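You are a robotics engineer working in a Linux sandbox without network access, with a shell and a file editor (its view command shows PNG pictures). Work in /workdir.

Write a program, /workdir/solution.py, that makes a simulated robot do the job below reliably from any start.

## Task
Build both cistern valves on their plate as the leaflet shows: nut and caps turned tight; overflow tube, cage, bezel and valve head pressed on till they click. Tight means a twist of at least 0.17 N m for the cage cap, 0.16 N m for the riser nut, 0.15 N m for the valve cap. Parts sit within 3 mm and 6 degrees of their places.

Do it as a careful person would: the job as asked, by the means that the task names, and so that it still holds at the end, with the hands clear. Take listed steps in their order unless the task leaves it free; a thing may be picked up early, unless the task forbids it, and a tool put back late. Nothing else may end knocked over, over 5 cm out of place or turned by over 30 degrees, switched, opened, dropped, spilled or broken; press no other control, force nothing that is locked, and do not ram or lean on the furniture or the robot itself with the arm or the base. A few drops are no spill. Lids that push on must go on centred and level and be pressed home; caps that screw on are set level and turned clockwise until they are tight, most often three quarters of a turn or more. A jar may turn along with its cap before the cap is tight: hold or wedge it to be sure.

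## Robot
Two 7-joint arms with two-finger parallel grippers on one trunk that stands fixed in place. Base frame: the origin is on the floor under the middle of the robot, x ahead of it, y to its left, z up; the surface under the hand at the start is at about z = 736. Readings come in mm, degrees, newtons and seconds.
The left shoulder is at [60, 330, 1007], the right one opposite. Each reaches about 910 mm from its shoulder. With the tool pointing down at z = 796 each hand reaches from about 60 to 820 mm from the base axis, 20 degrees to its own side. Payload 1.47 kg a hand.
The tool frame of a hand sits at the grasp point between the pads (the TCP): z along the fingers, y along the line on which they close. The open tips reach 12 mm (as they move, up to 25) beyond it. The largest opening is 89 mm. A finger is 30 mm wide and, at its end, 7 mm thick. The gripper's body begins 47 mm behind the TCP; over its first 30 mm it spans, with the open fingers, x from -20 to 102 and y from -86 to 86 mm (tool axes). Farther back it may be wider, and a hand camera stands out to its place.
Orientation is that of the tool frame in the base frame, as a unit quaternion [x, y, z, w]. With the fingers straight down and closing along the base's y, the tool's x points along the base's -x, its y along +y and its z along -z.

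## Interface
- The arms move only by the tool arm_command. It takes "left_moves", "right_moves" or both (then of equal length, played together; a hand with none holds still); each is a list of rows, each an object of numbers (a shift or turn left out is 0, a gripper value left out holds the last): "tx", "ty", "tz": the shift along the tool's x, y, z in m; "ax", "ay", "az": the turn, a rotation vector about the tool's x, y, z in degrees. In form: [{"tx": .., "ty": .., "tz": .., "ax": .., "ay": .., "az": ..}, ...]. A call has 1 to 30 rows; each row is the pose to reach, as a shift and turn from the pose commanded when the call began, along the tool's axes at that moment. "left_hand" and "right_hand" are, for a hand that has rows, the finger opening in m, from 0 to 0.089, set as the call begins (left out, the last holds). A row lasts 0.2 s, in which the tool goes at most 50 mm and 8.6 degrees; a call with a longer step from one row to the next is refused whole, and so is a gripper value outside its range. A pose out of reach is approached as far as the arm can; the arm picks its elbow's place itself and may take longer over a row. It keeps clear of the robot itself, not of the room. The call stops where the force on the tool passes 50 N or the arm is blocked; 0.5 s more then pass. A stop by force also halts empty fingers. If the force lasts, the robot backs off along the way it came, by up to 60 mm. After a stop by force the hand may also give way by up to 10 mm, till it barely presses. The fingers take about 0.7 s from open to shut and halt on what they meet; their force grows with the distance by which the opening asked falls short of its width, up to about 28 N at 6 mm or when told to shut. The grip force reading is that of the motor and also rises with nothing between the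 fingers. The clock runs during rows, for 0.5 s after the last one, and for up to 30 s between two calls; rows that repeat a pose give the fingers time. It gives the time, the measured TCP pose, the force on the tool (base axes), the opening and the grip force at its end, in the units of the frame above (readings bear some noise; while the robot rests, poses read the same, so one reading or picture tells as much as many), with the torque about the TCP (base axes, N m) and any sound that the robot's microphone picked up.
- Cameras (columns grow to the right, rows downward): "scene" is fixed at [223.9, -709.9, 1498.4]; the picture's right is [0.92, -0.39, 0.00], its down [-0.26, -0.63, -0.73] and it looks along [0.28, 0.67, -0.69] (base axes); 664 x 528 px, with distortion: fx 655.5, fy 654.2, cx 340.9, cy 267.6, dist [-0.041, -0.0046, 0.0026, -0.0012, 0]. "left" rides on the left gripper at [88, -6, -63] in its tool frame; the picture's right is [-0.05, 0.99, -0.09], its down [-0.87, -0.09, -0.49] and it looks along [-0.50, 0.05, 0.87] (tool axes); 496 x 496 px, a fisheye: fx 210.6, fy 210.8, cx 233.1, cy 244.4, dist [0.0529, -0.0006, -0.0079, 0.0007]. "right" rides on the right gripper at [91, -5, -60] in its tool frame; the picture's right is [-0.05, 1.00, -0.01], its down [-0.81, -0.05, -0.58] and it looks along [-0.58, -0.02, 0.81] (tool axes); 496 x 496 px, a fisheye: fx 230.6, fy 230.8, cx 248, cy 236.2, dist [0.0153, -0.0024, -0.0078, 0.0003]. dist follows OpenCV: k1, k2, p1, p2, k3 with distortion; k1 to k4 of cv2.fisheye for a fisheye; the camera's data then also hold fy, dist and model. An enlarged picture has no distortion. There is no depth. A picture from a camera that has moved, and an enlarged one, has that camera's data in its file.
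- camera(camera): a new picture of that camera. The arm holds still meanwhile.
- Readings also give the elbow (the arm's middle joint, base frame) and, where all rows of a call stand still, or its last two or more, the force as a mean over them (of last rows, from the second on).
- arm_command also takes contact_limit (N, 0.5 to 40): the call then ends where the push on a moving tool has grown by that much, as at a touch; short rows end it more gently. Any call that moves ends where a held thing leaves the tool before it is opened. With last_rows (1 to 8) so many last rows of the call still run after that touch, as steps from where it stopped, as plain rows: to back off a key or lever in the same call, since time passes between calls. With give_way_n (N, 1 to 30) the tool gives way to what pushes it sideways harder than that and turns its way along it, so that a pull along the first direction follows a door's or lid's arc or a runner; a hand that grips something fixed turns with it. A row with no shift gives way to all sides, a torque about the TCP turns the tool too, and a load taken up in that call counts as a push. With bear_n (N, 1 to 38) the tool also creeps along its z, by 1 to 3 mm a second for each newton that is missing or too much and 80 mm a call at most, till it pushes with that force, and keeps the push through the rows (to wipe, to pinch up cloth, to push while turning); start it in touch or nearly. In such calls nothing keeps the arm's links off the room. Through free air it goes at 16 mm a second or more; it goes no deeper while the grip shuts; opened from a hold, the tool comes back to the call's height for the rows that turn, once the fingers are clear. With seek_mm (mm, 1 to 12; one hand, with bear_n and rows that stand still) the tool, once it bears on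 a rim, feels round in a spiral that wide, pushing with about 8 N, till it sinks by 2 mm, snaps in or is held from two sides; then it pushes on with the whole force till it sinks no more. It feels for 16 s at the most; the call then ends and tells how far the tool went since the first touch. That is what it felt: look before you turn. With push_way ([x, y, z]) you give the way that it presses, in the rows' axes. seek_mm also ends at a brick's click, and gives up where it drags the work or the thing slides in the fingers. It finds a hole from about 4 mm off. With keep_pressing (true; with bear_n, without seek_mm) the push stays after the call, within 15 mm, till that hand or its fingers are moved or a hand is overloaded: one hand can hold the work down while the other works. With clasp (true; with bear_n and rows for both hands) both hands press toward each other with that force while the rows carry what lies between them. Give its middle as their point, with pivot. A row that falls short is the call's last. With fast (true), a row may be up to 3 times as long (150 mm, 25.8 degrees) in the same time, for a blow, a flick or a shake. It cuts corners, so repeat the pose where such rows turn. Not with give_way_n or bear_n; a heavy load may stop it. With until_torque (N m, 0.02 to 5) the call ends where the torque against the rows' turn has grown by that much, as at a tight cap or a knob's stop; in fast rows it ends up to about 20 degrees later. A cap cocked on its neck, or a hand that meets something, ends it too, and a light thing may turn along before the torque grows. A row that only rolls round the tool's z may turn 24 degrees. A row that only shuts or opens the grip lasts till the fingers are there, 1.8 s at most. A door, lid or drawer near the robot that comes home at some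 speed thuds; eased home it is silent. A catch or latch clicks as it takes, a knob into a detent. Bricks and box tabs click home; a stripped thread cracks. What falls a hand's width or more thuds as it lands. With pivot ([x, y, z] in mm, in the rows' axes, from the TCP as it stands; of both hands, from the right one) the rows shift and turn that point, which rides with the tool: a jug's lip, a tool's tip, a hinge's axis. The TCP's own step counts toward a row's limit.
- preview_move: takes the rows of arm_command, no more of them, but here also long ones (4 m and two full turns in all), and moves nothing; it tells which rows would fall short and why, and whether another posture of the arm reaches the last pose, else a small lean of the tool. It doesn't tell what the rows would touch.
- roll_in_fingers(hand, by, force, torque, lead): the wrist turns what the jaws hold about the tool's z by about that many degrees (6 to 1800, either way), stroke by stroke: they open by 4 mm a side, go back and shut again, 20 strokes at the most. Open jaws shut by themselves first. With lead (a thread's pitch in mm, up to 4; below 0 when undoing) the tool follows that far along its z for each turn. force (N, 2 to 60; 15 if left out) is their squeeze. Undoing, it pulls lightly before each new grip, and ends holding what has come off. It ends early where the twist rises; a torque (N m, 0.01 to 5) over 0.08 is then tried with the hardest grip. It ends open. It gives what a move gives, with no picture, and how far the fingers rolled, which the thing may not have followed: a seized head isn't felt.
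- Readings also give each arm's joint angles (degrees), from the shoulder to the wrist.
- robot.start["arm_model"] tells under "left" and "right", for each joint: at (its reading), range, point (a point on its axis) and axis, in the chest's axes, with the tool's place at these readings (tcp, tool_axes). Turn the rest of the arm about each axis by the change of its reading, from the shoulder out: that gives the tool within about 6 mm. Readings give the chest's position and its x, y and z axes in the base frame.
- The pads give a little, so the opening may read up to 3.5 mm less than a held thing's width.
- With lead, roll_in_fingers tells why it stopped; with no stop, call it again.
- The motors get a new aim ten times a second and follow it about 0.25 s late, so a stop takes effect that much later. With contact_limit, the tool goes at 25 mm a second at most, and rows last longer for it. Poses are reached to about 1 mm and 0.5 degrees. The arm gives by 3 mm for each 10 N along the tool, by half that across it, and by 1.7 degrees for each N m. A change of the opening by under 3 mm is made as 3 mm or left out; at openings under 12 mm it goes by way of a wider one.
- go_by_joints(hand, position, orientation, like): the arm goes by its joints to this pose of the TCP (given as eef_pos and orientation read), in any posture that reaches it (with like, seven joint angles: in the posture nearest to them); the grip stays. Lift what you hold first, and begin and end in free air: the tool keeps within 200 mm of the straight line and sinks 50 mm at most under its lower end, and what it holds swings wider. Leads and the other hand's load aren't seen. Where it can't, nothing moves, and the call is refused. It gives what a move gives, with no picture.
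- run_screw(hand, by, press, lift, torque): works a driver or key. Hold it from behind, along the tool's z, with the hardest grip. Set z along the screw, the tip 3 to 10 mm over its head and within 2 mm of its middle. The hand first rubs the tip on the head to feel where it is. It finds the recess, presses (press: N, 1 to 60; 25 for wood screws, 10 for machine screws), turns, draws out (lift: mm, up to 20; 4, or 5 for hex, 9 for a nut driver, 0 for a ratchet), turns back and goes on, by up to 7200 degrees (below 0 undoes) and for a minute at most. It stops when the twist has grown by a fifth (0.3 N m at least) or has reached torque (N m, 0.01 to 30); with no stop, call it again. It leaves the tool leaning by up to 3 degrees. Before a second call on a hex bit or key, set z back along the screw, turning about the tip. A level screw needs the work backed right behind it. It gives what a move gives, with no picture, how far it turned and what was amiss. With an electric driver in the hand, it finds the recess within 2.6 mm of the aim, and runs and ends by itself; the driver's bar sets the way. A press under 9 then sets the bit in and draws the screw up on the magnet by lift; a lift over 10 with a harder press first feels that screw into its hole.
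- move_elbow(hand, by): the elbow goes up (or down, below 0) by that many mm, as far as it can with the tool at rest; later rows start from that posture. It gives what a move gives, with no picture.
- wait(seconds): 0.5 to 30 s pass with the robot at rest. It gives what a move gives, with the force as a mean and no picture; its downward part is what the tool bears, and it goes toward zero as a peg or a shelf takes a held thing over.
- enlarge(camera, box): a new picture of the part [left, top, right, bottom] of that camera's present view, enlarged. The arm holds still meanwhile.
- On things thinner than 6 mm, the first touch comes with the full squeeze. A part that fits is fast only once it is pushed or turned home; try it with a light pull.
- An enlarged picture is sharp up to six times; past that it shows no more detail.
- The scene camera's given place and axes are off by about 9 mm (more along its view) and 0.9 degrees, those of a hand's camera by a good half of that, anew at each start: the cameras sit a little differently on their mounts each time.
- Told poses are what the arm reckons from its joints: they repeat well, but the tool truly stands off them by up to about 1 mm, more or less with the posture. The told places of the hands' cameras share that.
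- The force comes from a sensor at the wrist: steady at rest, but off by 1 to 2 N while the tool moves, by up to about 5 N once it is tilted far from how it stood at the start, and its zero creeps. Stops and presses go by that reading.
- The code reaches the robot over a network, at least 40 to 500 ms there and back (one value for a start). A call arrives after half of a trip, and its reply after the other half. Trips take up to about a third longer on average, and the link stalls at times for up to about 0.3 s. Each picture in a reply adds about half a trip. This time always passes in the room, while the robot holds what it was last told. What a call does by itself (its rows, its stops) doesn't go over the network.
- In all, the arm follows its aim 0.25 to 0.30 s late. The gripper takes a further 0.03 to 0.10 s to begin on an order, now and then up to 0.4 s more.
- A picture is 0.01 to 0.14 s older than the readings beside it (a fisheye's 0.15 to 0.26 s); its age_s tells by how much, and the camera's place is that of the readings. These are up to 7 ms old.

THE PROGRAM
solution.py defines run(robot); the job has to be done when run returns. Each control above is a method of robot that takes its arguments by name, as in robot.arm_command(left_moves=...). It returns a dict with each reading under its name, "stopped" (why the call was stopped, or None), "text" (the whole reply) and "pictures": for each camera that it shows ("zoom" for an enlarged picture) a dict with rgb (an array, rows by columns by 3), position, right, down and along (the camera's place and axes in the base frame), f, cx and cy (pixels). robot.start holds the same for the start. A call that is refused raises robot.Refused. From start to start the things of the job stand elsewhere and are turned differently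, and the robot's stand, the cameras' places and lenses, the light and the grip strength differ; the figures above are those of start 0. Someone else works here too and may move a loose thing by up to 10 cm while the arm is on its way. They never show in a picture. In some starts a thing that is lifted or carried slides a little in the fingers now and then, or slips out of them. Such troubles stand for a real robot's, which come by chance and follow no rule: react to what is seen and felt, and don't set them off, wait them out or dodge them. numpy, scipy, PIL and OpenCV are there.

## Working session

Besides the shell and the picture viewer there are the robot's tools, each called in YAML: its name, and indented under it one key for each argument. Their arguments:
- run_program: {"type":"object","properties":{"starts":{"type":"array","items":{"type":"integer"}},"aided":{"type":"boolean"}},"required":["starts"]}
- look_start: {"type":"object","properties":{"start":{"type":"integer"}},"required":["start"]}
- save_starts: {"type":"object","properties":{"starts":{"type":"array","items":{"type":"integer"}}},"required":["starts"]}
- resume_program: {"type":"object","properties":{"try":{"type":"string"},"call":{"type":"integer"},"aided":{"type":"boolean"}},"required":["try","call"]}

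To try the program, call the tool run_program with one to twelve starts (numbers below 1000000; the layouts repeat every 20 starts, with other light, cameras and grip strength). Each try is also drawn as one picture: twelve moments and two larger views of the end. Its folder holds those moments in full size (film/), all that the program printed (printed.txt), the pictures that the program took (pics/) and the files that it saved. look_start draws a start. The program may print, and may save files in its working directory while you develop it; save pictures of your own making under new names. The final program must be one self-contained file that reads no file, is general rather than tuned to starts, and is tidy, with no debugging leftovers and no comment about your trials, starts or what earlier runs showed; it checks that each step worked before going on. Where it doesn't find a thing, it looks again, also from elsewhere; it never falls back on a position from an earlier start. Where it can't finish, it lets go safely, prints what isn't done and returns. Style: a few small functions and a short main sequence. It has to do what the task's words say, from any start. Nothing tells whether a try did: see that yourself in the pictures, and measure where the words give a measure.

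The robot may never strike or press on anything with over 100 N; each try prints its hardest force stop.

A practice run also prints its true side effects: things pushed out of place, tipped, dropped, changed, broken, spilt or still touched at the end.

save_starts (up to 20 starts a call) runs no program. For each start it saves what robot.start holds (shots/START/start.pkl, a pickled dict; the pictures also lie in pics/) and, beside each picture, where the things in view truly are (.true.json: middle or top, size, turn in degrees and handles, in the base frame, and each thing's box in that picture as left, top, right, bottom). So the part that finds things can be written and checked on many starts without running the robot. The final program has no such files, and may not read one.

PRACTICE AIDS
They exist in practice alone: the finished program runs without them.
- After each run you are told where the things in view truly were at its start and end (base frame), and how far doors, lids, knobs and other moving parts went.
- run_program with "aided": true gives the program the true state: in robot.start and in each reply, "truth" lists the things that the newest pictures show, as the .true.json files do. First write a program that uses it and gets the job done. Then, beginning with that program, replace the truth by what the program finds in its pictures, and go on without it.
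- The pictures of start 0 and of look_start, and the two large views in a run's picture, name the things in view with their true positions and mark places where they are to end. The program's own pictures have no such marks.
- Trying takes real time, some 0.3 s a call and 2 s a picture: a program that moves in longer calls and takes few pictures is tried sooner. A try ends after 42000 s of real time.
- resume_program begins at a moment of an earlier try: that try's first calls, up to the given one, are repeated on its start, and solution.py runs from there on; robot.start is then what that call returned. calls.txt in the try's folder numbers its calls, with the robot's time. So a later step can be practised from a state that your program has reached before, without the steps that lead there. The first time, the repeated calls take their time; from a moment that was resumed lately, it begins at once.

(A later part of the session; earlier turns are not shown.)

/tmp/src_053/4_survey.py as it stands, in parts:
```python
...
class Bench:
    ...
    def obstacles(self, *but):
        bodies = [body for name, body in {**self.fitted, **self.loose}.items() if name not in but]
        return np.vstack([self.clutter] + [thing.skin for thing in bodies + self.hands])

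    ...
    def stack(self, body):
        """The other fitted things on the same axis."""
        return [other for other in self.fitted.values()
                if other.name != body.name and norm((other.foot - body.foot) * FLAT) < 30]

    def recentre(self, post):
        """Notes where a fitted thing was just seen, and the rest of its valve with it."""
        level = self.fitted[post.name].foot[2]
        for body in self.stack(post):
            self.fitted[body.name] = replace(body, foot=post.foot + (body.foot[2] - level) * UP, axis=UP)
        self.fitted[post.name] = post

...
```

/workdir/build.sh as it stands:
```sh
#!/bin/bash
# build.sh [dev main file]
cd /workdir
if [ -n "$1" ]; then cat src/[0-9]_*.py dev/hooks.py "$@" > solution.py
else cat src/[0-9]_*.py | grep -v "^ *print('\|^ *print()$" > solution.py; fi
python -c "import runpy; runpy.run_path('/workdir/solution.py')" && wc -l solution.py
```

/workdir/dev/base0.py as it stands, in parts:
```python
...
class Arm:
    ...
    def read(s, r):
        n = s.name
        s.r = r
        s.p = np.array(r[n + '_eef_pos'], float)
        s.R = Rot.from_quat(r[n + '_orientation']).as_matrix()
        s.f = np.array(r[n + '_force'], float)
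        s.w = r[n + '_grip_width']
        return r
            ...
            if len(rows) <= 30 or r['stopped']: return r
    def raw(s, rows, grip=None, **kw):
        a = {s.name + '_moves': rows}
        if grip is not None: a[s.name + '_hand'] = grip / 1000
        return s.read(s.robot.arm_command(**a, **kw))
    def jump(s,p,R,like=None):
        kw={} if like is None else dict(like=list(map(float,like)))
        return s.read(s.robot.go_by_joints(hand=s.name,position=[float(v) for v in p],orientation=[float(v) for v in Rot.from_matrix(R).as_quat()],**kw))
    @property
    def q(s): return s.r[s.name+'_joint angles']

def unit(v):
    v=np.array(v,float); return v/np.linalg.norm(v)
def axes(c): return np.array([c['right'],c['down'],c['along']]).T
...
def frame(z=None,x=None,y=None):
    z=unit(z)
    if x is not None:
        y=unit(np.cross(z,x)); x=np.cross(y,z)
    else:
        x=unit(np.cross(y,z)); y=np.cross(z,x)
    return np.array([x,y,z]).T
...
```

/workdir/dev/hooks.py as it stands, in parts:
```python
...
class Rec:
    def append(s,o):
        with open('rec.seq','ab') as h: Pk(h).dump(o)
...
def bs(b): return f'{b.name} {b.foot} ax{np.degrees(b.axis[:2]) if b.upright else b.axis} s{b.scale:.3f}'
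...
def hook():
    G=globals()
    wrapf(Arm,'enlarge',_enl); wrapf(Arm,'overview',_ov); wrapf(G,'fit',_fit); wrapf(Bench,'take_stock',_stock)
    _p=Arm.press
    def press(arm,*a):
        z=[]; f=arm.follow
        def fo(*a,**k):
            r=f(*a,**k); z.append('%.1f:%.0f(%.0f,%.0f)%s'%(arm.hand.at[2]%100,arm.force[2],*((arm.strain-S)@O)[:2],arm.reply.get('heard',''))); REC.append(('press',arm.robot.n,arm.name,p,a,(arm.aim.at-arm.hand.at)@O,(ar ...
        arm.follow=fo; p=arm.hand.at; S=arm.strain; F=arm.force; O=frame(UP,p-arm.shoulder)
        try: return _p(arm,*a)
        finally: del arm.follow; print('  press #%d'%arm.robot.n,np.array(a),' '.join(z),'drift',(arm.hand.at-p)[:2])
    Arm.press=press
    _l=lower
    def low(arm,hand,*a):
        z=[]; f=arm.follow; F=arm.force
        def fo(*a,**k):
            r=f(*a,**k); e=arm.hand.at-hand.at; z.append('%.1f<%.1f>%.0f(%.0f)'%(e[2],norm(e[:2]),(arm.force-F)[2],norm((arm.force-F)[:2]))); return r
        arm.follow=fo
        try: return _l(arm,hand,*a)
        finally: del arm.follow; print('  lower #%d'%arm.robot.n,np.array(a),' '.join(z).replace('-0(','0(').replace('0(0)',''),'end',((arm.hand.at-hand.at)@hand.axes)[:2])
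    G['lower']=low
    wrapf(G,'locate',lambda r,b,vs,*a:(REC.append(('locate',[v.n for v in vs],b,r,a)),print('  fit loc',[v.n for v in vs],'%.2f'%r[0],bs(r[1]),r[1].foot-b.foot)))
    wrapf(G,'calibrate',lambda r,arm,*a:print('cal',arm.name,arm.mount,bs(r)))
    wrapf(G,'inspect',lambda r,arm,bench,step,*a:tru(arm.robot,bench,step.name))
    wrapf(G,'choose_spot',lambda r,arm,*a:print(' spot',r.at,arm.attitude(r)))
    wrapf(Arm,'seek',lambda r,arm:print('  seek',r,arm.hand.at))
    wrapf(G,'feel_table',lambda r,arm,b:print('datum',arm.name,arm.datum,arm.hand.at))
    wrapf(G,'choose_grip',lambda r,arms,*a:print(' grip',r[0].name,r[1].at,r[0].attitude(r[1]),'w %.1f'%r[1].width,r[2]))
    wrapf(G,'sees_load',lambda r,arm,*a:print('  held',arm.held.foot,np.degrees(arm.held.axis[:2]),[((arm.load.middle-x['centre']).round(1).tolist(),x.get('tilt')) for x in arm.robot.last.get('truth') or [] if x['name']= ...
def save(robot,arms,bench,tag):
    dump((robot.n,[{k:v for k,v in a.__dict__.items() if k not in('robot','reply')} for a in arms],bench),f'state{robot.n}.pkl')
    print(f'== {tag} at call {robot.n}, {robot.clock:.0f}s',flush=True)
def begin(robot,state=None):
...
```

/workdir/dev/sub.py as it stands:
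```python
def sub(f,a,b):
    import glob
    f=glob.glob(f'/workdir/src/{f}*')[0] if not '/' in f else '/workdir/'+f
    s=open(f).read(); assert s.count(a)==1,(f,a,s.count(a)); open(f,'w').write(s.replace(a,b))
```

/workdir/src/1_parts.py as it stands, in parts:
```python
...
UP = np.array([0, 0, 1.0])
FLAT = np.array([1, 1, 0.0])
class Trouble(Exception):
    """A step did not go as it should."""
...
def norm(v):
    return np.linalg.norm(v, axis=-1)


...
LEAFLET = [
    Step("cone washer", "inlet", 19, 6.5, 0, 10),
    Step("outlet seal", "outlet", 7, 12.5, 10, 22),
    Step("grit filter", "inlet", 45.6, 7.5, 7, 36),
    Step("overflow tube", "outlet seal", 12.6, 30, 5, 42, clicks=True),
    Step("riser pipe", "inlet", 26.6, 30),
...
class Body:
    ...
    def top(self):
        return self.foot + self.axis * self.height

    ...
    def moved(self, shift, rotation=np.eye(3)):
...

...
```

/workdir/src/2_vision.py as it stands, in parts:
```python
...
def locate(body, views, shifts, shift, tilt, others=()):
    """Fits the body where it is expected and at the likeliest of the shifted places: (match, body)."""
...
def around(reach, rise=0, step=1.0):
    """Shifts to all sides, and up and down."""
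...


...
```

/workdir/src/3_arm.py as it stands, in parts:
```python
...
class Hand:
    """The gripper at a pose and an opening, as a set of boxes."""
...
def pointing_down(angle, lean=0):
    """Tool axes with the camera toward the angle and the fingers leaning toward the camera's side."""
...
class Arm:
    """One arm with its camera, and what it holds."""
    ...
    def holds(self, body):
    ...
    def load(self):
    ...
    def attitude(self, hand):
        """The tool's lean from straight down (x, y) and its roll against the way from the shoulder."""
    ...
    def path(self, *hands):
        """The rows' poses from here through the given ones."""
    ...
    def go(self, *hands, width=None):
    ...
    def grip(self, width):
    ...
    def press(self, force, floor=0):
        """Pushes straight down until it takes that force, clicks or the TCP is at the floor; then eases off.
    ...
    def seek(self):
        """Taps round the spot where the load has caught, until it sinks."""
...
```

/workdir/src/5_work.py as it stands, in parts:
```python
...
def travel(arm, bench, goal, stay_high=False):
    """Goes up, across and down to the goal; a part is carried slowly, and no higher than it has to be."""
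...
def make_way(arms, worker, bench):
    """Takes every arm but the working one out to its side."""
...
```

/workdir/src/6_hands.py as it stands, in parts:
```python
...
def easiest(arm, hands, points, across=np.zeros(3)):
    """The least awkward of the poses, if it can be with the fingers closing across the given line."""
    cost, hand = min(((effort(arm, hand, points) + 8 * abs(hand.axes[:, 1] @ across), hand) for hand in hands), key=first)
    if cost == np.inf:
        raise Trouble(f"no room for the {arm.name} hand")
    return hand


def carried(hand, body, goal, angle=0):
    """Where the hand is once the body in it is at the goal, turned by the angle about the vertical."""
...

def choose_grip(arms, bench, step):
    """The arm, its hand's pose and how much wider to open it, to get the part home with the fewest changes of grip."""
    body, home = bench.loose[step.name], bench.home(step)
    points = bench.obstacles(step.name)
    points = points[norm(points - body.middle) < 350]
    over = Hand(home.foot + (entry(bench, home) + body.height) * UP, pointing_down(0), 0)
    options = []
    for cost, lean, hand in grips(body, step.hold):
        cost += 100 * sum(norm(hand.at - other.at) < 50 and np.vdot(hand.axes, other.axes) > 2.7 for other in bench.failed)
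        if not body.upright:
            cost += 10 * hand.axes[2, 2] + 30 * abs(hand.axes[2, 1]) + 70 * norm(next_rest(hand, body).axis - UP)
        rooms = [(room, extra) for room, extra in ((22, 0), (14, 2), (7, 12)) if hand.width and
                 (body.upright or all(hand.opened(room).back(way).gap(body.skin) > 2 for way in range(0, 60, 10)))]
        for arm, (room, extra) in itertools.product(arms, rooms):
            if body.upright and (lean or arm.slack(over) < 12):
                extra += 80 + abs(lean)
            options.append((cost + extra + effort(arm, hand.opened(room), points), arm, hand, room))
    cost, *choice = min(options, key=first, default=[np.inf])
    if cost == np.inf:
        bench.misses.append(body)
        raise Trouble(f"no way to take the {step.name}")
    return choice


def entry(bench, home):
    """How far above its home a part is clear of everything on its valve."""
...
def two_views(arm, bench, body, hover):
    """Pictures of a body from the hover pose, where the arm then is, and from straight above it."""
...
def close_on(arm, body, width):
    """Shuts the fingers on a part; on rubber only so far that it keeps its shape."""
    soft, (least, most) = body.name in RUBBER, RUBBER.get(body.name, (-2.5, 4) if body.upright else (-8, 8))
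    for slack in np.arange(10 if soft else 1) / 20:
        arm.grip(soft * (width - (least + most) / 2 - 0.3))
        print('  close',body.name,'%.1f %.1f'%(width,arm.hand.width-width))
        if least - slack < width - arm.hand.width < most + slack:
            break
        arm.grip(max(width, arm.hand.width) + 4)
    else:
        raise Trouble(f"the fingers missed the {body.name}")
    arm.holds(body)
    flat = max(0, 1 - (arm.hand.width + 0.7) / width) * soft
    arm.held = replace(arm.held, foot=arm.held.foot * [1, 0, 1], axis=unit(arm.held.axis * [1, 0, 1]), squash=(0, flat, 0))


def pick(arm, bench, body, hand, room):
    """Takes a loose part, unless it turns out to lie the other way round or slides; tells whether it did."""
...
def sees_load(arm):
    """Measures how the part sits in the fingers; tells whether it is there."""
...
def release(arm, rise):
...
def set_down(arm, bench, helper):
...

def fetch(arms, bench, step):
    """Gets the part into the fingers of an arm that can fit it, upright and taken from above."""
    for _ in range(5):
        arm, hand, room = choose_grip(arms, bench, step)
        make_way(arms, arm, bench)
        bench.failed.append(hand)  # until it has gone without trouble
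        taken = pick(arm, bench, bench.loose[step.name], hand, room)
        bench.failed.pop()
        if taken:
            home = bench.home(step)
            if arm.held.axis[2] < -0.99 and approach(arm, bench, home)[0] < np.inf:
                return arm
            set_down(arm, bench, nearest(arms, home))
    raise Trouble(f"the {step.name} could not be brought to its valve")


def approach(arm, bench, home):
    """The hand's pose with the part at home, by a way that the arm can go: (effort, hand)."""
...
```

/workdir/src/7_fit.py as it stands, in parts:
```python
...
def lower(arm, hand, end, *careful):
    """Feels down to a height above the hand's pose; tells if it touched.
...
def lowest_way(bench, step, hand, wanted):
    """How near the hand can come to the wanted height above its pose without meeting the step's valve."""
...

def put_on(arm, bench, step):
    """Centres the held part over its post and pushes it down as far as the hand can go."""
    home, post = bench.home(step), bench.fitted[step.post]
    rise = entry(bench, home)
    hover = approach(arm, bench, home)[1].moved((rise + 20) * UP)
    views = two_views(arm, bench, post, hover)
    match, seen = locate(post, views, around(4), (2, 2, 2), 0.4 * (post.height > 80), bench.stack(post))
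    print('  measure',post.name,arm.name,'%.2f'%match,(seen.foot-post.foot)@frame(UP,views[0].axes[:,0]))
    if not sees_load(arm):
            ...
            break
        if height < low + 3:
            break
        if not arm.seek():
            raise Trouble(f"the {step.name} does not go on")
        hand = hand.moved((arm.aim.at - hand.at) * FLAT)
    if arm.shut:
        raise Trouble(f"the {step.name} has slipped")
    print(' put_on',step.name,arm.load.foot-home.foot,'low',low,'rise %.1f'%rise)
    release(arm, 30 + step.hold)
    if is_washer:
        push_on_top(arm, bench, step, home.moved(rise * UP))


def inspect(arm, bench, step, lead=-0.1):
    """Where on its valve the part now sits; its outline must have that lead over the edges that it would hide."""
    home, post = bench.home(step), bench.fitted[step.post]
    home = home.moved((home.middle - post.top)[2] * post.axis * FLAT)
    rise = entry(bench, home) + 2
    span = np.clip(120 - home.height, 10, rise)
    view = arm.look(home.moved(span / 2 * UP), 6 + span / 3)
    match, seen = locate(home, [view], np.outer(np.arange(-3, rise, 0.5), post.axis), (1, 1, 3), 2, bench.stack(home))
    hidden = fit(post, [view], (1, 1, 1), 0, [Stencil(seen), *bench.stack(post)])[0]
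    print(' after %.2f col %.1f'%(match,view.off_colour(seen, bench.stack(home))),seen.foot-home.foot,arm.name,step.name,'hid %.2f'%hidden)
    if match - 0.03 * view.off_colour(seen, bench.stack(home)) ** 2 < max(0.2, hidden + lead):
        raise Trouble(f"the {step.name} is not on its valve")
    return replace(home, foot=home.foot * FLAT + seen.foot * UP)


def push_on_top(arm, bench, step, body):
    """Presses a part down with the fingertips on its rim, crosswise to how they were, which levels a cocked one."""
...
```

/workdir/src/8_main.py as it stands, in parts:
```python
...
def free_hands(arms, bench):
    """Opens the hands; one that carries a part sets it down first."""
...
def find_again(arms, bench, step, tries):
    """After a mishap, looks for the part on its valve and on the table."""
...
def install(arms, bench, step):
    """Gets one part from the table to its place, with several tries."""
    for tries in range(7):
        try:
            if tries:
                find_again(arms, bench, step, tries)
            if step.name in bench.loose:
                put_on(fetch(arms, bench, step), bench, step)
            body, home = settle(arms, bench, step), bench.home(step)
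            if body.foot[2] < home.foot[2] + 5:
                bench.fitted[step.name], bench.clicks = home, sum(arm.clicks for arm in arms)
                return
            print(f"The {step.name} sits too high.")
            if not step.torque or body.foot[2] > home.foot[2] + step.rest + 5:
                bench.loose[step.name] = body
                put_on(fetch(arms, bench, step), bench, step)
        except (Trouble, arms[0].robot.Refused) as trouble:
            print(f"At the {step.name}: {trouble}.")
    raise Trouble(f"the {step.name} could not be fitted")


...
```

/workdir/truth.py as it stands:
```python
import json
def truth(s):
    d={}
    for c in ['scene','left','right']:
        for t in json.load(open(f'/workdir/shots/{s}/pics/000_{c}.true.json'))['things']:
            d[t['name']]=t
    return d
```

View /workdir/runs/087_start126/film.png

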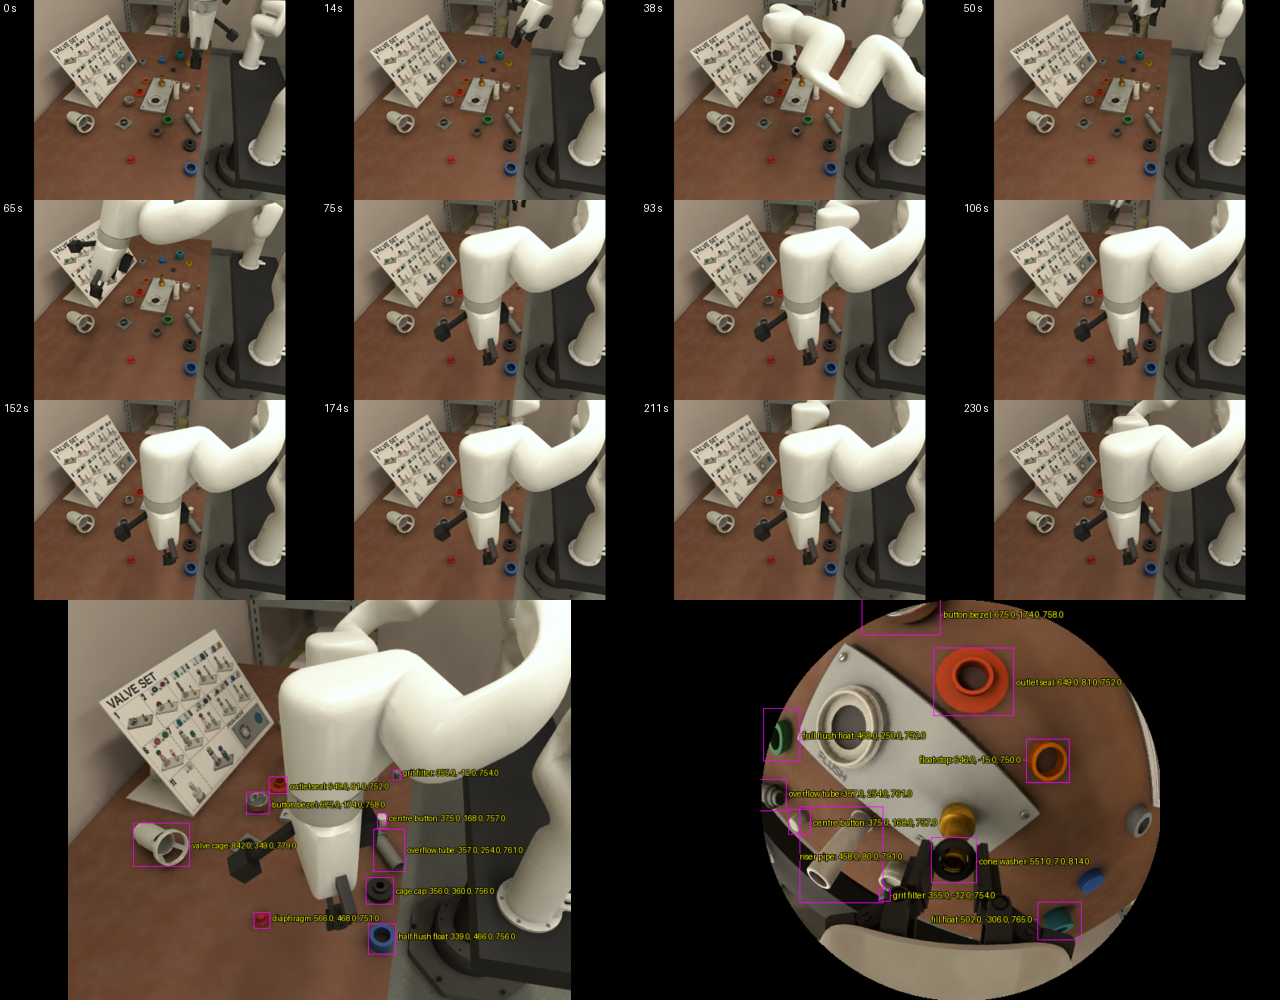

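```bash
cd /workdir && for f in dev/m_b.py dev/m_x.py dev/m_y.py dev/rec.py dev/relook.py dev/sub.py dev/sum.py; do echo "--- $f"; cat $f; done; ls -la runs/*/rec.seq | awk '{print $5,$9}' | tr '\n' ' '
```

```text
--- dev/m_b.py
STATE='/workdir/runs/080_start70/state1026.pkl'; N=12
def run(robot):
    arms=None
    try:
        robot,arms,bench=begin(robot,STATE)
        for step in LEAFLET[:N]:
            if step.name in bench.fitted: continue
            save(robot,arms,bench,step.name)
            install(arms,bench,step)
        save(robot,arms,bench,'end')
    except Exception:
        traceback.print_exc(file=sys.stdout)
    try:
        free_hands(arms,bench); make_way(arms,None,bench)
    except Exception:
        traceback.print_exc(file=sys.stdout)
    print(' '*4000)
--- dev/m_x.py
STATE='/workdir/runs/072_start53/state128.pkl'
def run(robot):
    try:
        robot,arms,bench=begin(robot,STATE); robot.quiet=True
        step=LEAFLET[0]
        def T():
            r=robot.camera(camera=arm.name)
            return next((np.array(x['centre']),x.get('tilt'),x.get('yaw')) for x in r['truth'] if x['name']==step.name)
        arm,hand,room=choose_grip(arms,bench,step); make_way(arms,arm,bench)
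        body=bench.loose[step.name]
        seen=measure(arm,bench,body,hand.opened(room).back(35)); off=seen.foot-T()[0]
        hand=carried(hand,body,seen); low=hand.opened(22); low=low.moved((seen.foot[2]-low.lowest)*UP)
        rise=arm.touch(low,6); hand=hand.moved(rise); base=seen.moved(rise).foot
        arm.go(hand.back(30))
        for rep in range(3):
          for dz in (0,-1.6):
            for by in (2.7,3.7,4.7):
                p,t,y=T()
                h=hand.moved((p+off-base)*FLAT+dz*UP)
                arm.go(h.back(12),h,width=50); arm.centre_on(h.at)
                arm.grip(hand.width-by); sq=hand.width-arm.hand.width; gf=arm.reply[arm.name+'_grip_force']; tip=arm.hand.lowest-base[2]
                arm.go(h.back(30)); a=T(); sq2=hand.width-arm.hand.width
                arm.go(h.back(20).moved(heading(0)*40),h.back(50),h.back(20).moved(heading(90)*40),h.back(30)); b=T()
                print('RES by %.1f sq %.1f %.1f F %.1f tip %.1f yaw %.0f t%d'%(by,sq,sq2,gf,tip,y,t),a[0][2]-p[2],a[1],b[0][2]-p[2],b[1])
                arm.go(h.back(1)); arm.grip(50); arm.go(h.back(30))
    except Exception:
        traceback.print_exc(file=sys.stdout)
    print(' '*4000)
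--- dev/m_y.py
def run(robot):
    def T(r): print([(x['centre'],x.get('tilt'),x.get('yaw')) for x in r.get('truth') or [] if x['name']=='cone washer'],r['right_eef_pos'],r['right_grip_width'],r['right_force'])
    T(robot.camera(camera='right')|robot.wait(seconds=.5)|{'truth':robot.camera(camera='right').get('truth')})
    T(robot.arm_command(right_moves=[{}],right_hand=.040))
    T(robot.arm_command(right_moves=[{}]*3))
    T(robot.arm_command(right_moves=[{'tz':-.04}]*3))
--- dev/rec.py
# usage: python dev/rec.py RUN first last [size] [cols]
exec(open('/workdir/dev/off0.py').read())
exec(open('/workdir/dev/hooks.py').read())
def load(run):
    f=glob.glob(f'/workdir/runs/{run}/rec.*')[0]; V={}; R=[]
    if f.endswith('pkl'): R=undump(f)
    else:
        h=open(f,'rb')
        while h.peek(1): R.append(Unpk(h).load())
    for r in R:
        if r[0]=='view': V[r[1]]=r
    def view(n):
        v=V[n][2]; w=replace(v,image=cv2.GaussianBlur(cv2.imdecode(v.image,1).astype('f'),(0,0),.8),directions=None); w.n=n; w.arm=V[n][3]; return w
    return R,view
if __name__=='__main__' and len(sys.argv)>3:
    R,view=load(sys.argv[1]); a,b=int(sys.argv[2]),int(sys.argv[3]); size=int(sys.argv[4]) if len(sys.argv)>4 else 300
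    best={}
    for r in R:
        if r[0]=='fit':
            for n in r[1]:
                k=(n,r[2].name)
                if a<=n<=b and (k not in best or r[3][0]>best[k][3][0]+.04): best[k]=r
    ims=[show(view(n),[r[3][1]],size=size,others=(r[4][2] if len(r[4])>2 else ()),text=f'{n} {nm} {r[3][0]:.2f}') for (n,nm),r in sorted(best.items())]
    cv2.imwrite('/tmp/r.png',tile(ims,int(sys.argv[5]) if len(sys.argv)>5 else 4))
--- dev/relook.py
# python dev/relook.py PART_OF N RUNGLOB... : replays the searches for single parts offline, against the truth
import sys; part,of=map(int,sys.argv[1:3]); pats=sys.argv[3:]
exec(open('/workdir/dev/surv.py').read().split("if __name__=='__main__':\n  for")[0])
for d in sorted(d for p in pats for d in glob.glob('runs/'+p))[part::of]:
    run=d[5:]
    if not glob.glob(d+'/rec.seq') or sum(l.startswith('stock') for l in open(d+'/printed.txt'))<1: continue
    try: R,view=load(run)
    except Exception: continue
    ns=[r[1] for r in R if r[0]=='view']; lev={r[1]:r[2] for r in R if r[0]=='mosaic'}; TR={r[1]:r[4] for r in R if r[0]=='view'}
    steps=[(int(l.split('call ')[1].split(',')[0]),l[3:].split(' at call')[0]) for l in open(d+'/printed.txt') if l.startswith('== ')]
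    ST=[r for r in R if r[0]=='stock']; seen=set()
    for st,nx in zip(ST,ST[1:]+[None]):
        if nx and nx[1][0]==st[1][0]: continue
        name=[s for n,s in steps if n<-st[1][0]]
        if not name or name[-1] not in st[2].get('fallen',()): continue
        name=name[-1]; T=[x for n in st[1] for k in ns[ns.index(-n)-5:ns.index(-n)+1] for x in TR[k] or [] if x['name']==name]
        key=(name,tuple(np.round(T[-1]['centre'])) if T else 0)
        if key in seen: continue
        seen.add(key)
        V=[mosaic([view(k) for k in ns[ns.index(-n)-5:ns.index(-n)+1]],lev[n]) for n in st[1]]
        b=Bench(); b.__dict__.update(st[2]); old=b.loose.pop(name,None); b.misses=[]; others=set(b.loose); got=[]
        def note(x,s,v,b=b):
            Bench.note(b,x,s,v); got.append(s)
        b.note=note; t0=time.time()
        for k in range(2,len(V)+1,2):
            b.take_stock(V[:k],[name],0.33 if k<8 else 0.12)
            if name in b.loose: break
        e=lambda x:'none' if x is None else '%.0f'%norm((x.middle-T[-1]['centre'])[:2]) if T else str(x.middle[:2].round())
        print(run,name,T[-1]['centre'] if T else '',T[-1].get('tilt') if T else '','old',e(old),len(V),'new',e(b.loose.get(name)),k,'%.2f'%got[-1] if name in b.loose else '',others-set(b.loose) or '','%.0fs'%(time.time()-t0),flush=True)
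--- dev/sub.py
def sub(f,a,b):
    import glob
    f=glob.glob(f'/workdir/src/{f}*')[0] if not '/' in f else '/workdir/'+f
    s=open(f).read(); assert s.count(a)==1,(f,a,s.count(a)); open(f,'w').write(s.replace(a,b))
--- dev/sum.py
import sys,glob,re
for d in sorted(glob.glob(f'/workdir/runs/{sys.argv[1]}*')):
    out=[]
    for l in open(d+'/printed.txt',errors='ignore'):
        m=re.match(r'== (.*) at call (\d+)',l)
        if m: out.append(f"|{m[1].split()[-1]}@{m[2]}")
        elif re.match(r'At the|The .* too high|Stopped|\S*(Trouble|Error|Refused)',l): out.append('«'+re.sub('^At the [a-z ]*: ','',l.strip())[:110]+'»')
        elif l.startswith('  seek'): out.append('seek' if 'True' in l else 'SEEKFAIL')
        elif l.startswith(' spot'): out.append('spot')
        elif l.startswith('stock') and not out: out.append(l[:32])
        elif 'passed its limit' in l and l.startswith('  #'): out.append('FORCE')
        if re.search(r"'heard': '",l): out.append(re.search(r"'heard': '([^']*)",l)[1].replace('pop','POP'))
        if re.search(r"#\d+ \['",l): out.append('reach')
        if re.search(r"#\d+ .*left the tool",l): out.append('LEFT')
    print(d.split('/')[-1],' '.join(out)); print()
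3673491 runs/043_start6/rec.seq 22434773 runs/047_start0/rec.seq 23831661 runs/047_start3/rec.seq 3779792 runs/048_start0/rec.seq 1896953 runs/049_start0/rec.seq 495468 runs/051_start6/rec.seq 3528660 runs/052_start5/rec.seq 1778635 runs/053_start5/rec.seq 263407 runs/056_start6/rec.seq 1169209 runs/058_start11/rec.seq 40094650 runs/060_start36/rec.seq 25427835 runs/061_start24/rec.seq 28047615 runs/061_start25/rec.seq 20971946 runs/061_start40/rec.seq 26000646 runs/061_start41/rec.seq 27025489 runs/061_start42/rec.seq 23913977 runs/061_start43/rec.seq 21513814 runs/061_start46/rec.seq 22068905 runs/061_start48/rec.seq 22443189 runs/061_start49/rec.seq 21211161 runs/061_start50/rec.seq 22965331 runs/061_start56/rec.seq 27391779 runs/061_start59/rec.seq 37353521 runs/063_start25/rec.seq 6631054 runs/064_start40/rec.seq 6631853 runs/065_start25/rec.seq 1335837 runs/068_start25/rec.seq 6208779 runs/069_start25/rec.seq 5613704 runs/070_start25/rec.seq 593565 runs/073_start53/rec.seq 1983511 runs/074_start48/rec.seq 1993936 runs/075_start48/rec.seq 7285292 runs/081_start70/rec.seq 
```

```bash
cd /workdir && for d in runs/07[5-9]_* runs/08[0-6]_*; do t=$(grep -E "^At the|^Stopped|too high|click is missing|^Trouble|Error" $d/printed.txt | sed 's/the \(left\|right\) arm, on its way, stopped in row [0-9]* ([a-z ]*): the held thing left.*/DROP/; s/At the //; s/Not fitted.*//' | tr '\n' '|' | cut -c1-420); [ -n "$t" ] && echo "$(basename $d | sed 's/_start/./'): $t"; done
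```

```text
076.53: centre button: the left arm was stopped on its way.|centre button: the left arm was stopped on its way.|
077.25: fill float: the fill float is not where it was.|valve head: the right arm was stopped on its way.|valve head: the fingers missed the valve head.|valve head: the fingers missed the valve head.|valve head: the fingers missed the valve head.|valve head: the fingers missed the valve head.|valve head: the fingers missed the valve head.|valve head: the fingers missed the valve head.|
077.44: outlet seal: the outlet seal is not where it was.|
077.45: outlet seal: the outlet seal is not where it was.|riser pipe: the left arm was stopped on its way.|riser nut: the left arm was stopped on its way.|riser nut: the right arm did not get where it should.|riser nut: the riser nut is not where it was.|
077.49: grit filter: the grit filter is not where it was.|cage cap: a snap fit came loose.|cage cap: a snap fit came loose.|
077.50: fill float: the right arm was stopped on its way.|fill float: the fill float is not where it was.|fill float: the fill float is nowhere to be seen.|fill float: the fill float is nowhere to be seen.|fill float: the fill float is nowhere to be seen.|fill float: the fill float is nowhere to be seen.|fill float: the fill float is nowhere to be seen.|
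077.51: valve head: the valve head is not where it was.|cage cap: a snap fit came loose.|
077.52: cone washer: the cone washer is not where it was.|cage cap: a snap fit came loose.|
077.55: cone washer: the cone washer did not come along.|The riser nut sits too high.|riser nut: row 1 steps farther than a row can; nothing moved.|riser nut: the riser nut is nowhere to be seen.|riser nut: row 1 steps farther than a row can; nothing moved.|riser nut: row 1 steps farther than a row can; nothing moved.|riser nut: the riser nut is nowhere to be seen.|riser nut: row 1 steps farther than a row can; nothing moved
077.57: overflow tube: the left arm was stopped on its way.|valve cage: the valve cage does not go on.|
079.25: valve cage: the valve cage has slipped.|valve cage: the left arm did not get where it should.|valve cage: the left arm did not get where it should.|valve cage: the left arm did not get where it should.|valve cage: the valve cage is not where it was.|
079.60: valve cap: the left arm was stopped on its way.|
079.62: riser nut: the riser nut is not where it was.|cage cap: a snap fit came loose.|
079.63: button bezel: the button bezel is not where it was.|
079.64: float spacer: the float spacer is not where it was.|
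079.66: valve cage: the valve cage has slipped.|valve cage: the valve cage does not go on.|valve cage: the valve cage is not where it was.|valve cage: the valve cage does not go on.|valve cage: the valve cage is not where it was.|valve cage: the valve cage does not go on.|valve cage: the valve cage is not where it was.|
079.71: valve cap: no way to turn the valve cap.|valve cap: no way to turn the valve cap.|valve cap: no way to turn the valve cap.|valve cap: no way to turn the valve cap.|valve cap: no way to turn the valve cap.|valve cap: no way to turn the valve cap.|valve cap: no way to turn the valve cap.|
079.73: cage cap: a snap fit came loose.|
079.75: overflow tube: the left arm did not get where it should.|cage cap: the left arm was stopped on its way.|
080.66: riser nut: the riser nut is not where it was.|cage cap: a snap fit came loose.|valve cap: the right arm was stopped on its way.|
080.67: full flush float: the left arm was stopped on its way.|cage cap: the right arm was stopped on its way.|cage cap: a snap fit came loose.|
080.68: outlet seal: the outlet seal did not come along.|float stop: the float stop is not where it was.|
080.69: cage cap: a snap fit came loose.|diaphragm: the diaphragm is not where it was.|
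080.70: valve cage: the right arm did not get into free air.|valve cage: the right arm did not get into free air.|valve cage: the right arm did not get into free air.|valve cage: the right arm did not get into free air.|valve cage: the right arm did not get into free air.|valve cage: the right arm did not get into free air.|valve cage: the right arm did not get into free air.|
080.71: half flush float: the right arm was stopped on its way.|half flush float: the half flush float is not where it was.|full flush float: the left arm was stopped on its way.|ring button: the left arm was stopped on its way.|
080.74: cage cap: the left arm was stopped on its way.|
080.79: valve cage: the left arm did not get where it should.|cage cap: a snap fit came loose.|
081.70: valve cage: the right arm did not get where it should.|valve cage: the valve cage does not go on.|
082.100: overflow tube: the right arm was stopped on its way.|half flush float: the half flush float is not where it was.|half flush float: the half flush float is not where it was.|full flush float: the right arm was stopped on its way.|valve cage: the left arm was stopped on its way.|button bezel: the left arm was stopped on its way.|button bezel: the button bezel is not where it was.|button bezel: the button bezel is not w
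082.104: outlet seal: the outlet seal is not where it was.|overflow tube: the overflow tube is not where it was.|cage cap: a snap fit came loose.|
082.106: overflow tube: the left arm was stopped on its way.|
082.107: cage cap: a snap fit came loose.|
082.108: grit filter: the grit filter is not where it was.|
082.109: riser nut: the right hand did not get to the riser nut.|
083.112: button bezel: DROP|
083.113: outlet seal: the outlet seal is not where it was.|grit filter: the grit filter is not on its valve.|
083.114: riser nut: the riser nut is not where it was.|
083.115: grit filter: the grit filter is not where it was.|overflow tube: DROP|overflow tube: the overflow tube is not where it was.|overflow tube: the overflow tube is nowhere to be seen.|overflow tube: the overflow tube is nowhere to be seen.|overflow tube: the overflow tube is nowhere to be seen.|overflow tube: the overflow tube is nowhere to be seen.|overflow tube: the overflow tube is nowhere to be seen.|Stopped: the ove
083.117: cone washer: the cone washer is not where it was.|
083.119: valve cage: the left arm did not get where it should.|cage cap: a snap fit came loose.|
084.115: cone washer: the cone washer is not where it was.|grit filter: the right arm did not get where it should.|grit filter: no way to take the grit filter.|grit filter: no way to take the grit filter.|grit filter: no way to take the grit filter.|grit filter: no way to take the grit filter.|grit filter: the grit filter is nowhere to be seen.|grit filter: the grit filter is nowhere to be seen.|
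085.115: cone washer: the cone washer is not where it was.|overflow tube: DROP|valve cage: the valve cage is not where it was.|cage cap: a snap fit came loose.|
085.80: half flush float: the half flush float is not where it was.|valve cage: the left arm did not get where it should.|
085.81: valve cage: DROP|
085.84: overflow tube: DROP|overflow tube: the overflow tube is nowhere to be seen.|overflow tube: no way to take the overflow tube.|overflow tube: the overflow tube is not where it was.|overflow tube: the overflow tube is not where it was.|overflow tube: no way to take the overflow tube.|overflow tube: the overflow tube is nowhere to be seen.|
085.85: valve head: DROP|
085.86: grit filter: the grit filter is not where it was.|valve cap: the valve cap does not go on.|
085.87: outlet seal: the outlet seal has slipped.|overflow tube: DROP|overflow tube: the overflow tube is not where it was.|overflow tube: the overflow tube is not where it was.|overflow tube: the overflow tube is not where it was.|overflow tube: the overflow tube is not where it was.|overflow tube: the overflow tube is nowhere to be seen.|overflow tube: the overflow tube is nowhere to be seen.|
085.89: riser nut: the right hand did not get to the riser nut.|
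085.90: outlet seal: the outlet seal is not where it was.|cage cap: a snap fit came loose.|
086.120: cage cap: a snap fit came loose.|
086.121: overflow tube: DROP|full flush float: DROP|
086.124: cone washer: the cone washer has slipped.|cone washer: no way to take the cone washer.|cone washer: the cone washer is not where it was.|cone washer: no way to take the cone washer.|cone washer: the cone washer is not where it was.|cone washer: the cone washer is not where it was.|cone washer: the cone washer is not where it was.|Stopped: the cone washer could not be fitted. |
086.125: The outlet seal sits too high.|outlet seal: the right hand did not feel the table.|cage cap: a snap fit came loose.|
086.126: cone washer: the cone washer is not on its valve.|cone washer: the cone washer is not where it was.|cone washer: the cone washer is not where it was.|cone washer: no way to take the cone washer.|cone washer: the cone washer is not where it was.|cone washer: the cone washer is not where it was.|cone washer: something is in the way to the cone washer.|Stopped: the cone washer could not be fitted. |
086.128: riser pipe: the right arm did not get where it should.|valve cage: the valve cage is not where it was.|
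086.129: riser nut: the right hand did not get to the riser nut.|
```

```bash
cd /workdir && cp -r src dev/src_086 && cat > /tmp/e1.py <<'E'
exec(open('/workdir/dev/sub.py').read())
sub('6_','''def choose_grip(arms, bench, step):
    """The arm, its hand's pose and how much wider to open it, to get the part home with the fewest changes of grip."""
    body, home = bench.loose[step.name], bench.home(step)
    points = bench.obstacles(step.name)
    points = points[norm(points - body.middle) < 350]
    over = Hand(home.foot + (entry(bench, home) + body.height) * UP, pointing_down(0), 0)
    options = []
''','''def choose_grip(arms, bench, step, place):
    """The arm, its hand's pose and how much wider to open it, to get the part to the place with few changes of grip."""
    body, points = bench.loose[step.name], bench.obstacles(step.name)
    points = points[norm(points - body.middle) < 350]
    over, options = Hand(place, pointing_down(0), 0), []
''')
sub('6_','''    if cost == np.inf:
        bench.misses.append(body)
        raise Trouble(f"no way to take the {step.name}")
    return choice
''','''    return choice if cost < np.inf else None
''')
sub('6_','''def fetch(arms, bench, step):
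    """Gets the part into the fingers of an arm that can fit it, upright and taken from above."""
    for _ in range(5):
        arm, hand, room = choose_grip(arms, bench, step)
        make_way(arms, arm, bench)
        bench.failed.append(hand)  # until it has gone without trouble
        taken = pick(arm, bench, bench.loose[step.name], hand, room)
        bench.failed.pop()
        if taken:
            home = bench.home(step)
            if arm.held.axis[2] < -0.99''','''def make_room(arms, bench, body):
    """Sets aside a part that lies close beside the body."""
    gaps = [(cKDTree(body.skin).query(bench.loose[step.name].skin)[0].min(), step)
            for step in LEAFLET if step.name in bench.loose and step.name != body.name]
    for gap, step in sorted(gaps, key=first):
        if gap < 30 and (grip := choose_grip(arms, bench, step, body.top)):
            if arm := take(arms, bench, step, *grip):
                set_down(arm, bench, arm)
            return
    bench.misses.append(body)
    raise Trouble(f"no way to take the {body.name}")


def take(arms, bench, step, arm, hand, room):
    """Has the arm take the part with that grip; gives the arm if it then holds it."""
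    make_way(arms, arm, bench)
    bench.failed.append(hand)  # until it has gone without trouble
    taken = pick(arm, bench, bench.loose[step.name], hand, room)
    bench.failed.pop()
    return taken and arm


def fetch(arms, bench, step):
    """Gets the part into the fingers of an arm that can fit it, upright and taken from above."""
    home = bench.home(step)
    for _ in range(6):
        if not (grip := choose_grip(arms, bench, step, home.top + entry(bench, home) * UP)):
            make_room(arms, bench, bench.loose[step.name])
        elif arm := take(arms, bench, step, *grip):
            if arm.held.axis[2] < -0.99''')
sub('7_','''    print(' put_on',step.name''','''    if is_washer and not (sees_load(arm) and arm.load.top[2] < post.top[2] + 1):
        arm.go(hand.moved((rise + 20) * UP))
        set_down(arm, bench, arm)
        raise Trouble(f"the {step.name} caught on the {post.name}")
    print(' put_on',step.name''')
sub('7_','''            if tries:
                find_again''','''            if tries or step.name not in bench.loose:
                find_again''') if 0 else 0
sub('dev/hooks.py',"lambda r,arms,*a:print(' grip',r[0].name,r[1].at,r[0].attitude(r[1]),'w %.1f'%r[1].width,r[2]))","lambda r,arms,b,st,*a:print(' grip',r[0].name,r[1].at,r[0].attitude(r[1]),'w %.1f'%r[1].width,r[2],st.name) if r else print(' NOGRIP',bs(b.loose[st.name])))")
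E
python /tmp/e1.py; grep -n "if tries" src/*.py; cat dev/surv.py | head -40; cat dev/off0.py
```

```text
src/8_main.py:79:            if tries:
# python dev/surv.py RUN... : replays the first take_stock offline
import sys; runs=sys.argv[1:]; sys.argv=sys.argv[:1]
exec(open('/workdir/dev/rec.py').read())
def survey(run,which=0):
    R,view=load(run); ns=[r[1] for r in R if r[0]=='view']; lev={r[1]:r[2] for r in R if r[0]=='mosaic'}
    st=[r for r in R if r[0]=='stock'][which]; V=[]
    for n in st[1]:
        i=ns.index(-n); V.append(mosaic([view(k) for k in ns[i-5:i+1]],lev[n]))
    b=Bench(); b.__dict__.update(st[2]); return b,V
if __name__=='__main__':
  for run in runs:
    b,V=survey(run); b.loose={}; b.fallen=set(); b.misses=[]; b.spots=b.clutter=np.zeros((0,3)); G=[]
    _s=sightings
    def sightings(*a):
        r=_s(*a); G.extend((m-0.03*v[0].off_colour(x)**2,x) for m,x,v in r); return r
    t0=time.time(); b.take_stock(V,[s.name for s in LEAFLET]); sightings=_s
    T=truth(int(run.split('start')[1])%20); out=[]
    for s in LEAFLET:
        x=b.loose.get(s.name)
        if x is None: out.append(s.name+' MISSING'); continue
        sc=max(m for m,y in G if y is x); fa=max([m for m,y in G if y.name==x.name and not any(overlap(y,z) for z in b.loose.values())],default=0)
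        e=norm((x.middle-T[s.name]['centre'])[:2]) if s.name in T else -1
        out.append('%s %.0f/%.0f%s'%(s.name.split()[-1][:4],100*sc,100*fa,' ERR%.0f'%e if e>5 else '?' if e<0 else ''))
    print(run,'%.0fs'%(time.time()-t0),', '.join(out),flush=True)
# offline: load the old survey data as Views
import sys,glob,pickle; sys.path.insert(0,'/workdir')
for f in sorted(glob.glob('/workdir/src/[0-9]_*.py')): exec(compile(open(f).read(),f,'exec'))
from truth import truth
import time
def old_views(s,level=740):
    o=pickle.load(open(glob.glob(f'/workdir/runs/0[01][09]_start{s}/survey.pkl')[0],'rb'))
    for d in o[:-1]:
        h=Hand(d['tp'],d['tR'],88.)
        yield mosaic([View(cv2.GaussianBlur(p['rgb'].astype('f'),(0,0),.8),np.array(p['position']),camera_axes(p),p['f'],np.array([p['cx'],p['cy']])-.5,h) for p in d['tiles']],level)
def old_case(s):
    z,sc,res=pickle.load(open('/workdir/dev/oldcal.pkl','rb'))[s]
    V=list(old_views(s))
    for i,v in enumerate(V):
        x=res[i//4]; v.eye=v.eye+x[:3]; v.axes=turn(x[3:])@v.axes; v.hand=v.hand.moved(x[:3])
    return z,sc,V
sys.path.insert(0,'/workdir/dev'); from view import tile
import warnings; warnings.simplefilter('ignore')
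np.set_printoptions(precision=2,suppress=True,linewidth=200)
def show(v,bodies,at=None,rad=None,size=300,others=(),text=''):
    """crop of the view with outlines"""
    if at is None: c=np.array(v.image.shape[1::-1])/2-.5; h=c.max()
    else: c=v.project(at); h=rad*v.focal/((at-v.eye)@v.axes[:,2])
    k=size/2/h; M=np.array([[k,0,size/2-k*c[0]],[0,k,size/2-k*c[1]]])
    im=cv2.warpAffine(np.nan_to_num(v.image),M,(size,size),flags=cv2.INTER_CUBIC)
    im=np.ascontiguousarray((255*(np.clip(im,0,255)/255)**.7).astype('u1')[...,::-1])
    for b in bodies:
        P,T,w=v.outline(b,others,32)
        for u,r in zip(v.project(P)@M[:,:2].T+M[:,2],w): cv2.circle(im,tuple((u*16).astype(int)),10,(0,255,0) if r==1 else (255,0,255),-1,cv2.LINE_AA,4)
    cv2.putText(im,text,(2,12),0,.42,(0,0,0),3); cv2.putText(im,text,(2,12),0,.42,(255,255,255),1)
    return im
```

```bash
cd /workdir && cat > /tmp/e2.py <<'E'
exec(open('/workdir/dev/sub.py').read())
s=open('/workdir/src/7_fit.py' if 0 else __import__('glob').glob('/workdir/src/7_*')[0]).read()
a=s.index('def put_on('); b=s.index('def inspect(')
sub('7_',s[a:b],'''def centre_over(arm, bench, step):
    """Brings the held part just over its post; gives the hand's pose with the part at home."""
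    home, post = bench.home(step), bench.fitted[step.post]
    hover = approach(arm, bench, home)[1].moved((entry(bench, home) + 20) * UP)
    views = two_views(arm, bench, post, hover)
    match, seen = locate(post, views, around(4), (2, 2, 2), 0.4 * (post.height > 80), bench.stack(post))
    print('  measure',post.name,arm.name,'%.2f'%match,(seen.foot-post.foot)@frame(UP,views[0].axes[:,0]))
    if not sees_load(arm):
        raise Trouble(f"the {step.name} has slipped")
    if match < 0.33:
        raise Trouble(f"the {post.name} cannot be made out")
    bench.recentre(seen)
    home = bench.home(step)
    hand = carried(arm.hand, arm.load, home)
    arm.go(hand.moved((entry(bench, home) + 4.5) * UP))
    return hand


def put_on(arm, bench, step):
    """Pushes the held part down its post as far as the hand can go."""
    hand = centre_over(arm, bench, step)
    if step.name == "cone washer":
        return put_washer_on(arm, bench, step, hand)
    home, post = bench.home(step), bench.fitted[step.post]
    low, mouth = lowest_way(bench, step, hand, -4), post.top[2] - home.foot[2] - step.neck * bench.scale
    while lower(arm, hand, low, entry(bench, home), mouth, step.rest) and not arm.shut:
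        height = arm.hand.at[2] - hand.at[2]
        if height < step.rest + np.clip((mouth - step.rest) / 2, 2.5, 7):
            arm.press(min(step.push, 28), hand.at[2] + low)
            break
        if height < low + 3:
            break
        if not arm.seek():
            raise Trouble(f"the {step.name} does not go on")
        hand = hand.moved((arm.aim.at - hand.at) * FLAT)
    if arm.shut:
        raise Trouble(f"the {step.name} has slipped")
    print(' put_on',step.name,arm.load.foot-home.foot,'low',low)
    release(arm, 30 + step.hold)


def put_washer_on(arm, bench, step, hand):
    """The washer drags on the inlet while it is squeezed, so it is only started on it, and then pushed from above."""
    home = bench.home(step)
    rise = entry(bench, home)
    if lower(arm, hand, rise - 12, rise):
        arm.press(step.push, hand.at[2] + rise - 12)
    arm.flattens(2 * home.radius)
    print(' washer w %.1f of %.1f'%(arm.hand.width,2*home.radius),arm.load.foot-home.foot-rise*UP)
    if not sees_load(arm) or arm.load.top[2] > home.foot[2] + rise + 1:
        arm.go(hand.moved((rise + 20) * UP))
        set_down(arm, bench, arm)
        raise Trouble(f"the {step.name} caught on the inlet")
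    release(arm, 30 + step.hold)
    push_on_top(arm, bench, step, home.moved(rise * UP))


''')
sub('6_','''    arm.holds(body)
    flat = max(0, 1 - (arm.hand.width + 0.7) / width) * soft
    arm.held = replace(arm.held, foot=arm.held.foot * [1, 0, 1], axis=unit(arm.held.axis * [1, 0, 1]), squash=(0, flat, 0))
''','''    arm.holds(body)
    arm.held = replace(arm.held, foot=arm.held.foot * [1, 0, 1], axis=unit(arm.held.axis * [1, 0, 1]))
    if soft:
        arm.flattens(width)
''')
sub('3_','''    @property
    def load(self):''','''    def flattens(self, width):
        """Notes how far the fingers now squeeze a rubber part of that width."""
        self.held = replace(self.held, squash=(0, max(0, 1 - (self.hand.width + 0.7) / width), 0))

    @property
    def load(self):''')
E
python /tmp/e2.py
cat > dev/m_d.py <<'E'
# practice harness: the fingers are opened on purpose during some carries, to exercise the recovery code
STATE=None; N=19; P=0.7
def run(robot):
    arms=None
    try:
        rng=np.random.default_rng(int(robot.start['pictures']['scene']['rgb'].sum())%100000)
        robot,arms,bench=begin(robot,STATE); robot.quiet=True
        due=[None]; _f=Arm.follow
        def follow(arm,poses,width=None,**k):
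            if due[0] is not None and arm.held and sys._getframe(1).f_code.co_name=='travel' and len(poses)>3:
                due[0]-=1
                if due[0]<0:
                    due[0]=None; n=int(rng.integers(1,len(poses)-1))
                    if _f(arm,poses[:n]): return True
                    print('  TESTDROP',bs(arm.load),'height %.0f'%(arm.load.lowest-bench.level))
                    held,arm.held=arm.held,None
                    _f(arm,arm.path(*poses[n:n+2]),arm.hand.width+14); arm.grip(0); arm.held=held
                    arm.reply['stopped']='test drop'
                    return True
            return _f(arm,poses,width,**k)
        Arm.follow=follow
        for step in LEAFLET[:N]:
            if step.name in bench.fitted: continue
            save(robot,arms,bench,step.name)
            due[0]=(int(rng.integers(0,2)) if step.name in bench.loose and not bench.loose[step.name].upright else 0) if rng.random()<P else None
            try: install(arms,bench,step)
            except Trouble as t:
                print('Stopped',t); free_hands(arms,bench); bench.loose.pop(step.name,None)
                if any(s.post==step.name for s in LEAFLET) or step.name in('cone washer','riser nut','half flush float','float spacer','float stop'):
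                    for s in LEAFLET[LEAFLET.index(step)+1:N]:
                        if s.name in bench.loose: loose_test(robot,arms,bench,replace(s,post='inlet',level=60),due)
                    break
                bench.fitted[step.name]=bench.home(step)
        save(robot,arms,bench,'end')
    except Exception:
        traceback.print_exc(file=sys.stdout)
    try:
        free_hands(arms,bench); make_way(arms,None,bench)
    except Exception:
        traceback.print_exc(file=sys.stdout)
    print(' '*4000)
def loose_test(robot,arms,bench,step,due):
    save(robot,arms,bench,step.name); due[0]=0
    for tries in range(7):
        try:
            if tries: find_again(arms,bench,step,min(tries,2))
            arm=fetch(arms,bench,step); home=bench.home(step)
            if due[0] is not None: travel(arm,bench,approach(arm,bench,home)[1].moved(20*UP))
            due[0]=None
            return set_down(arm,bench,arm)
        except (Trouble,robot.Refused) as t: print(f"At the {step.name}: {t}.")
    print('Stopped',step.name); free_hands(arms,bench); bench.loose.pop(step.name,None)
E
./build.sh dev/m_d.py
```

```text
1877 solution.py
```

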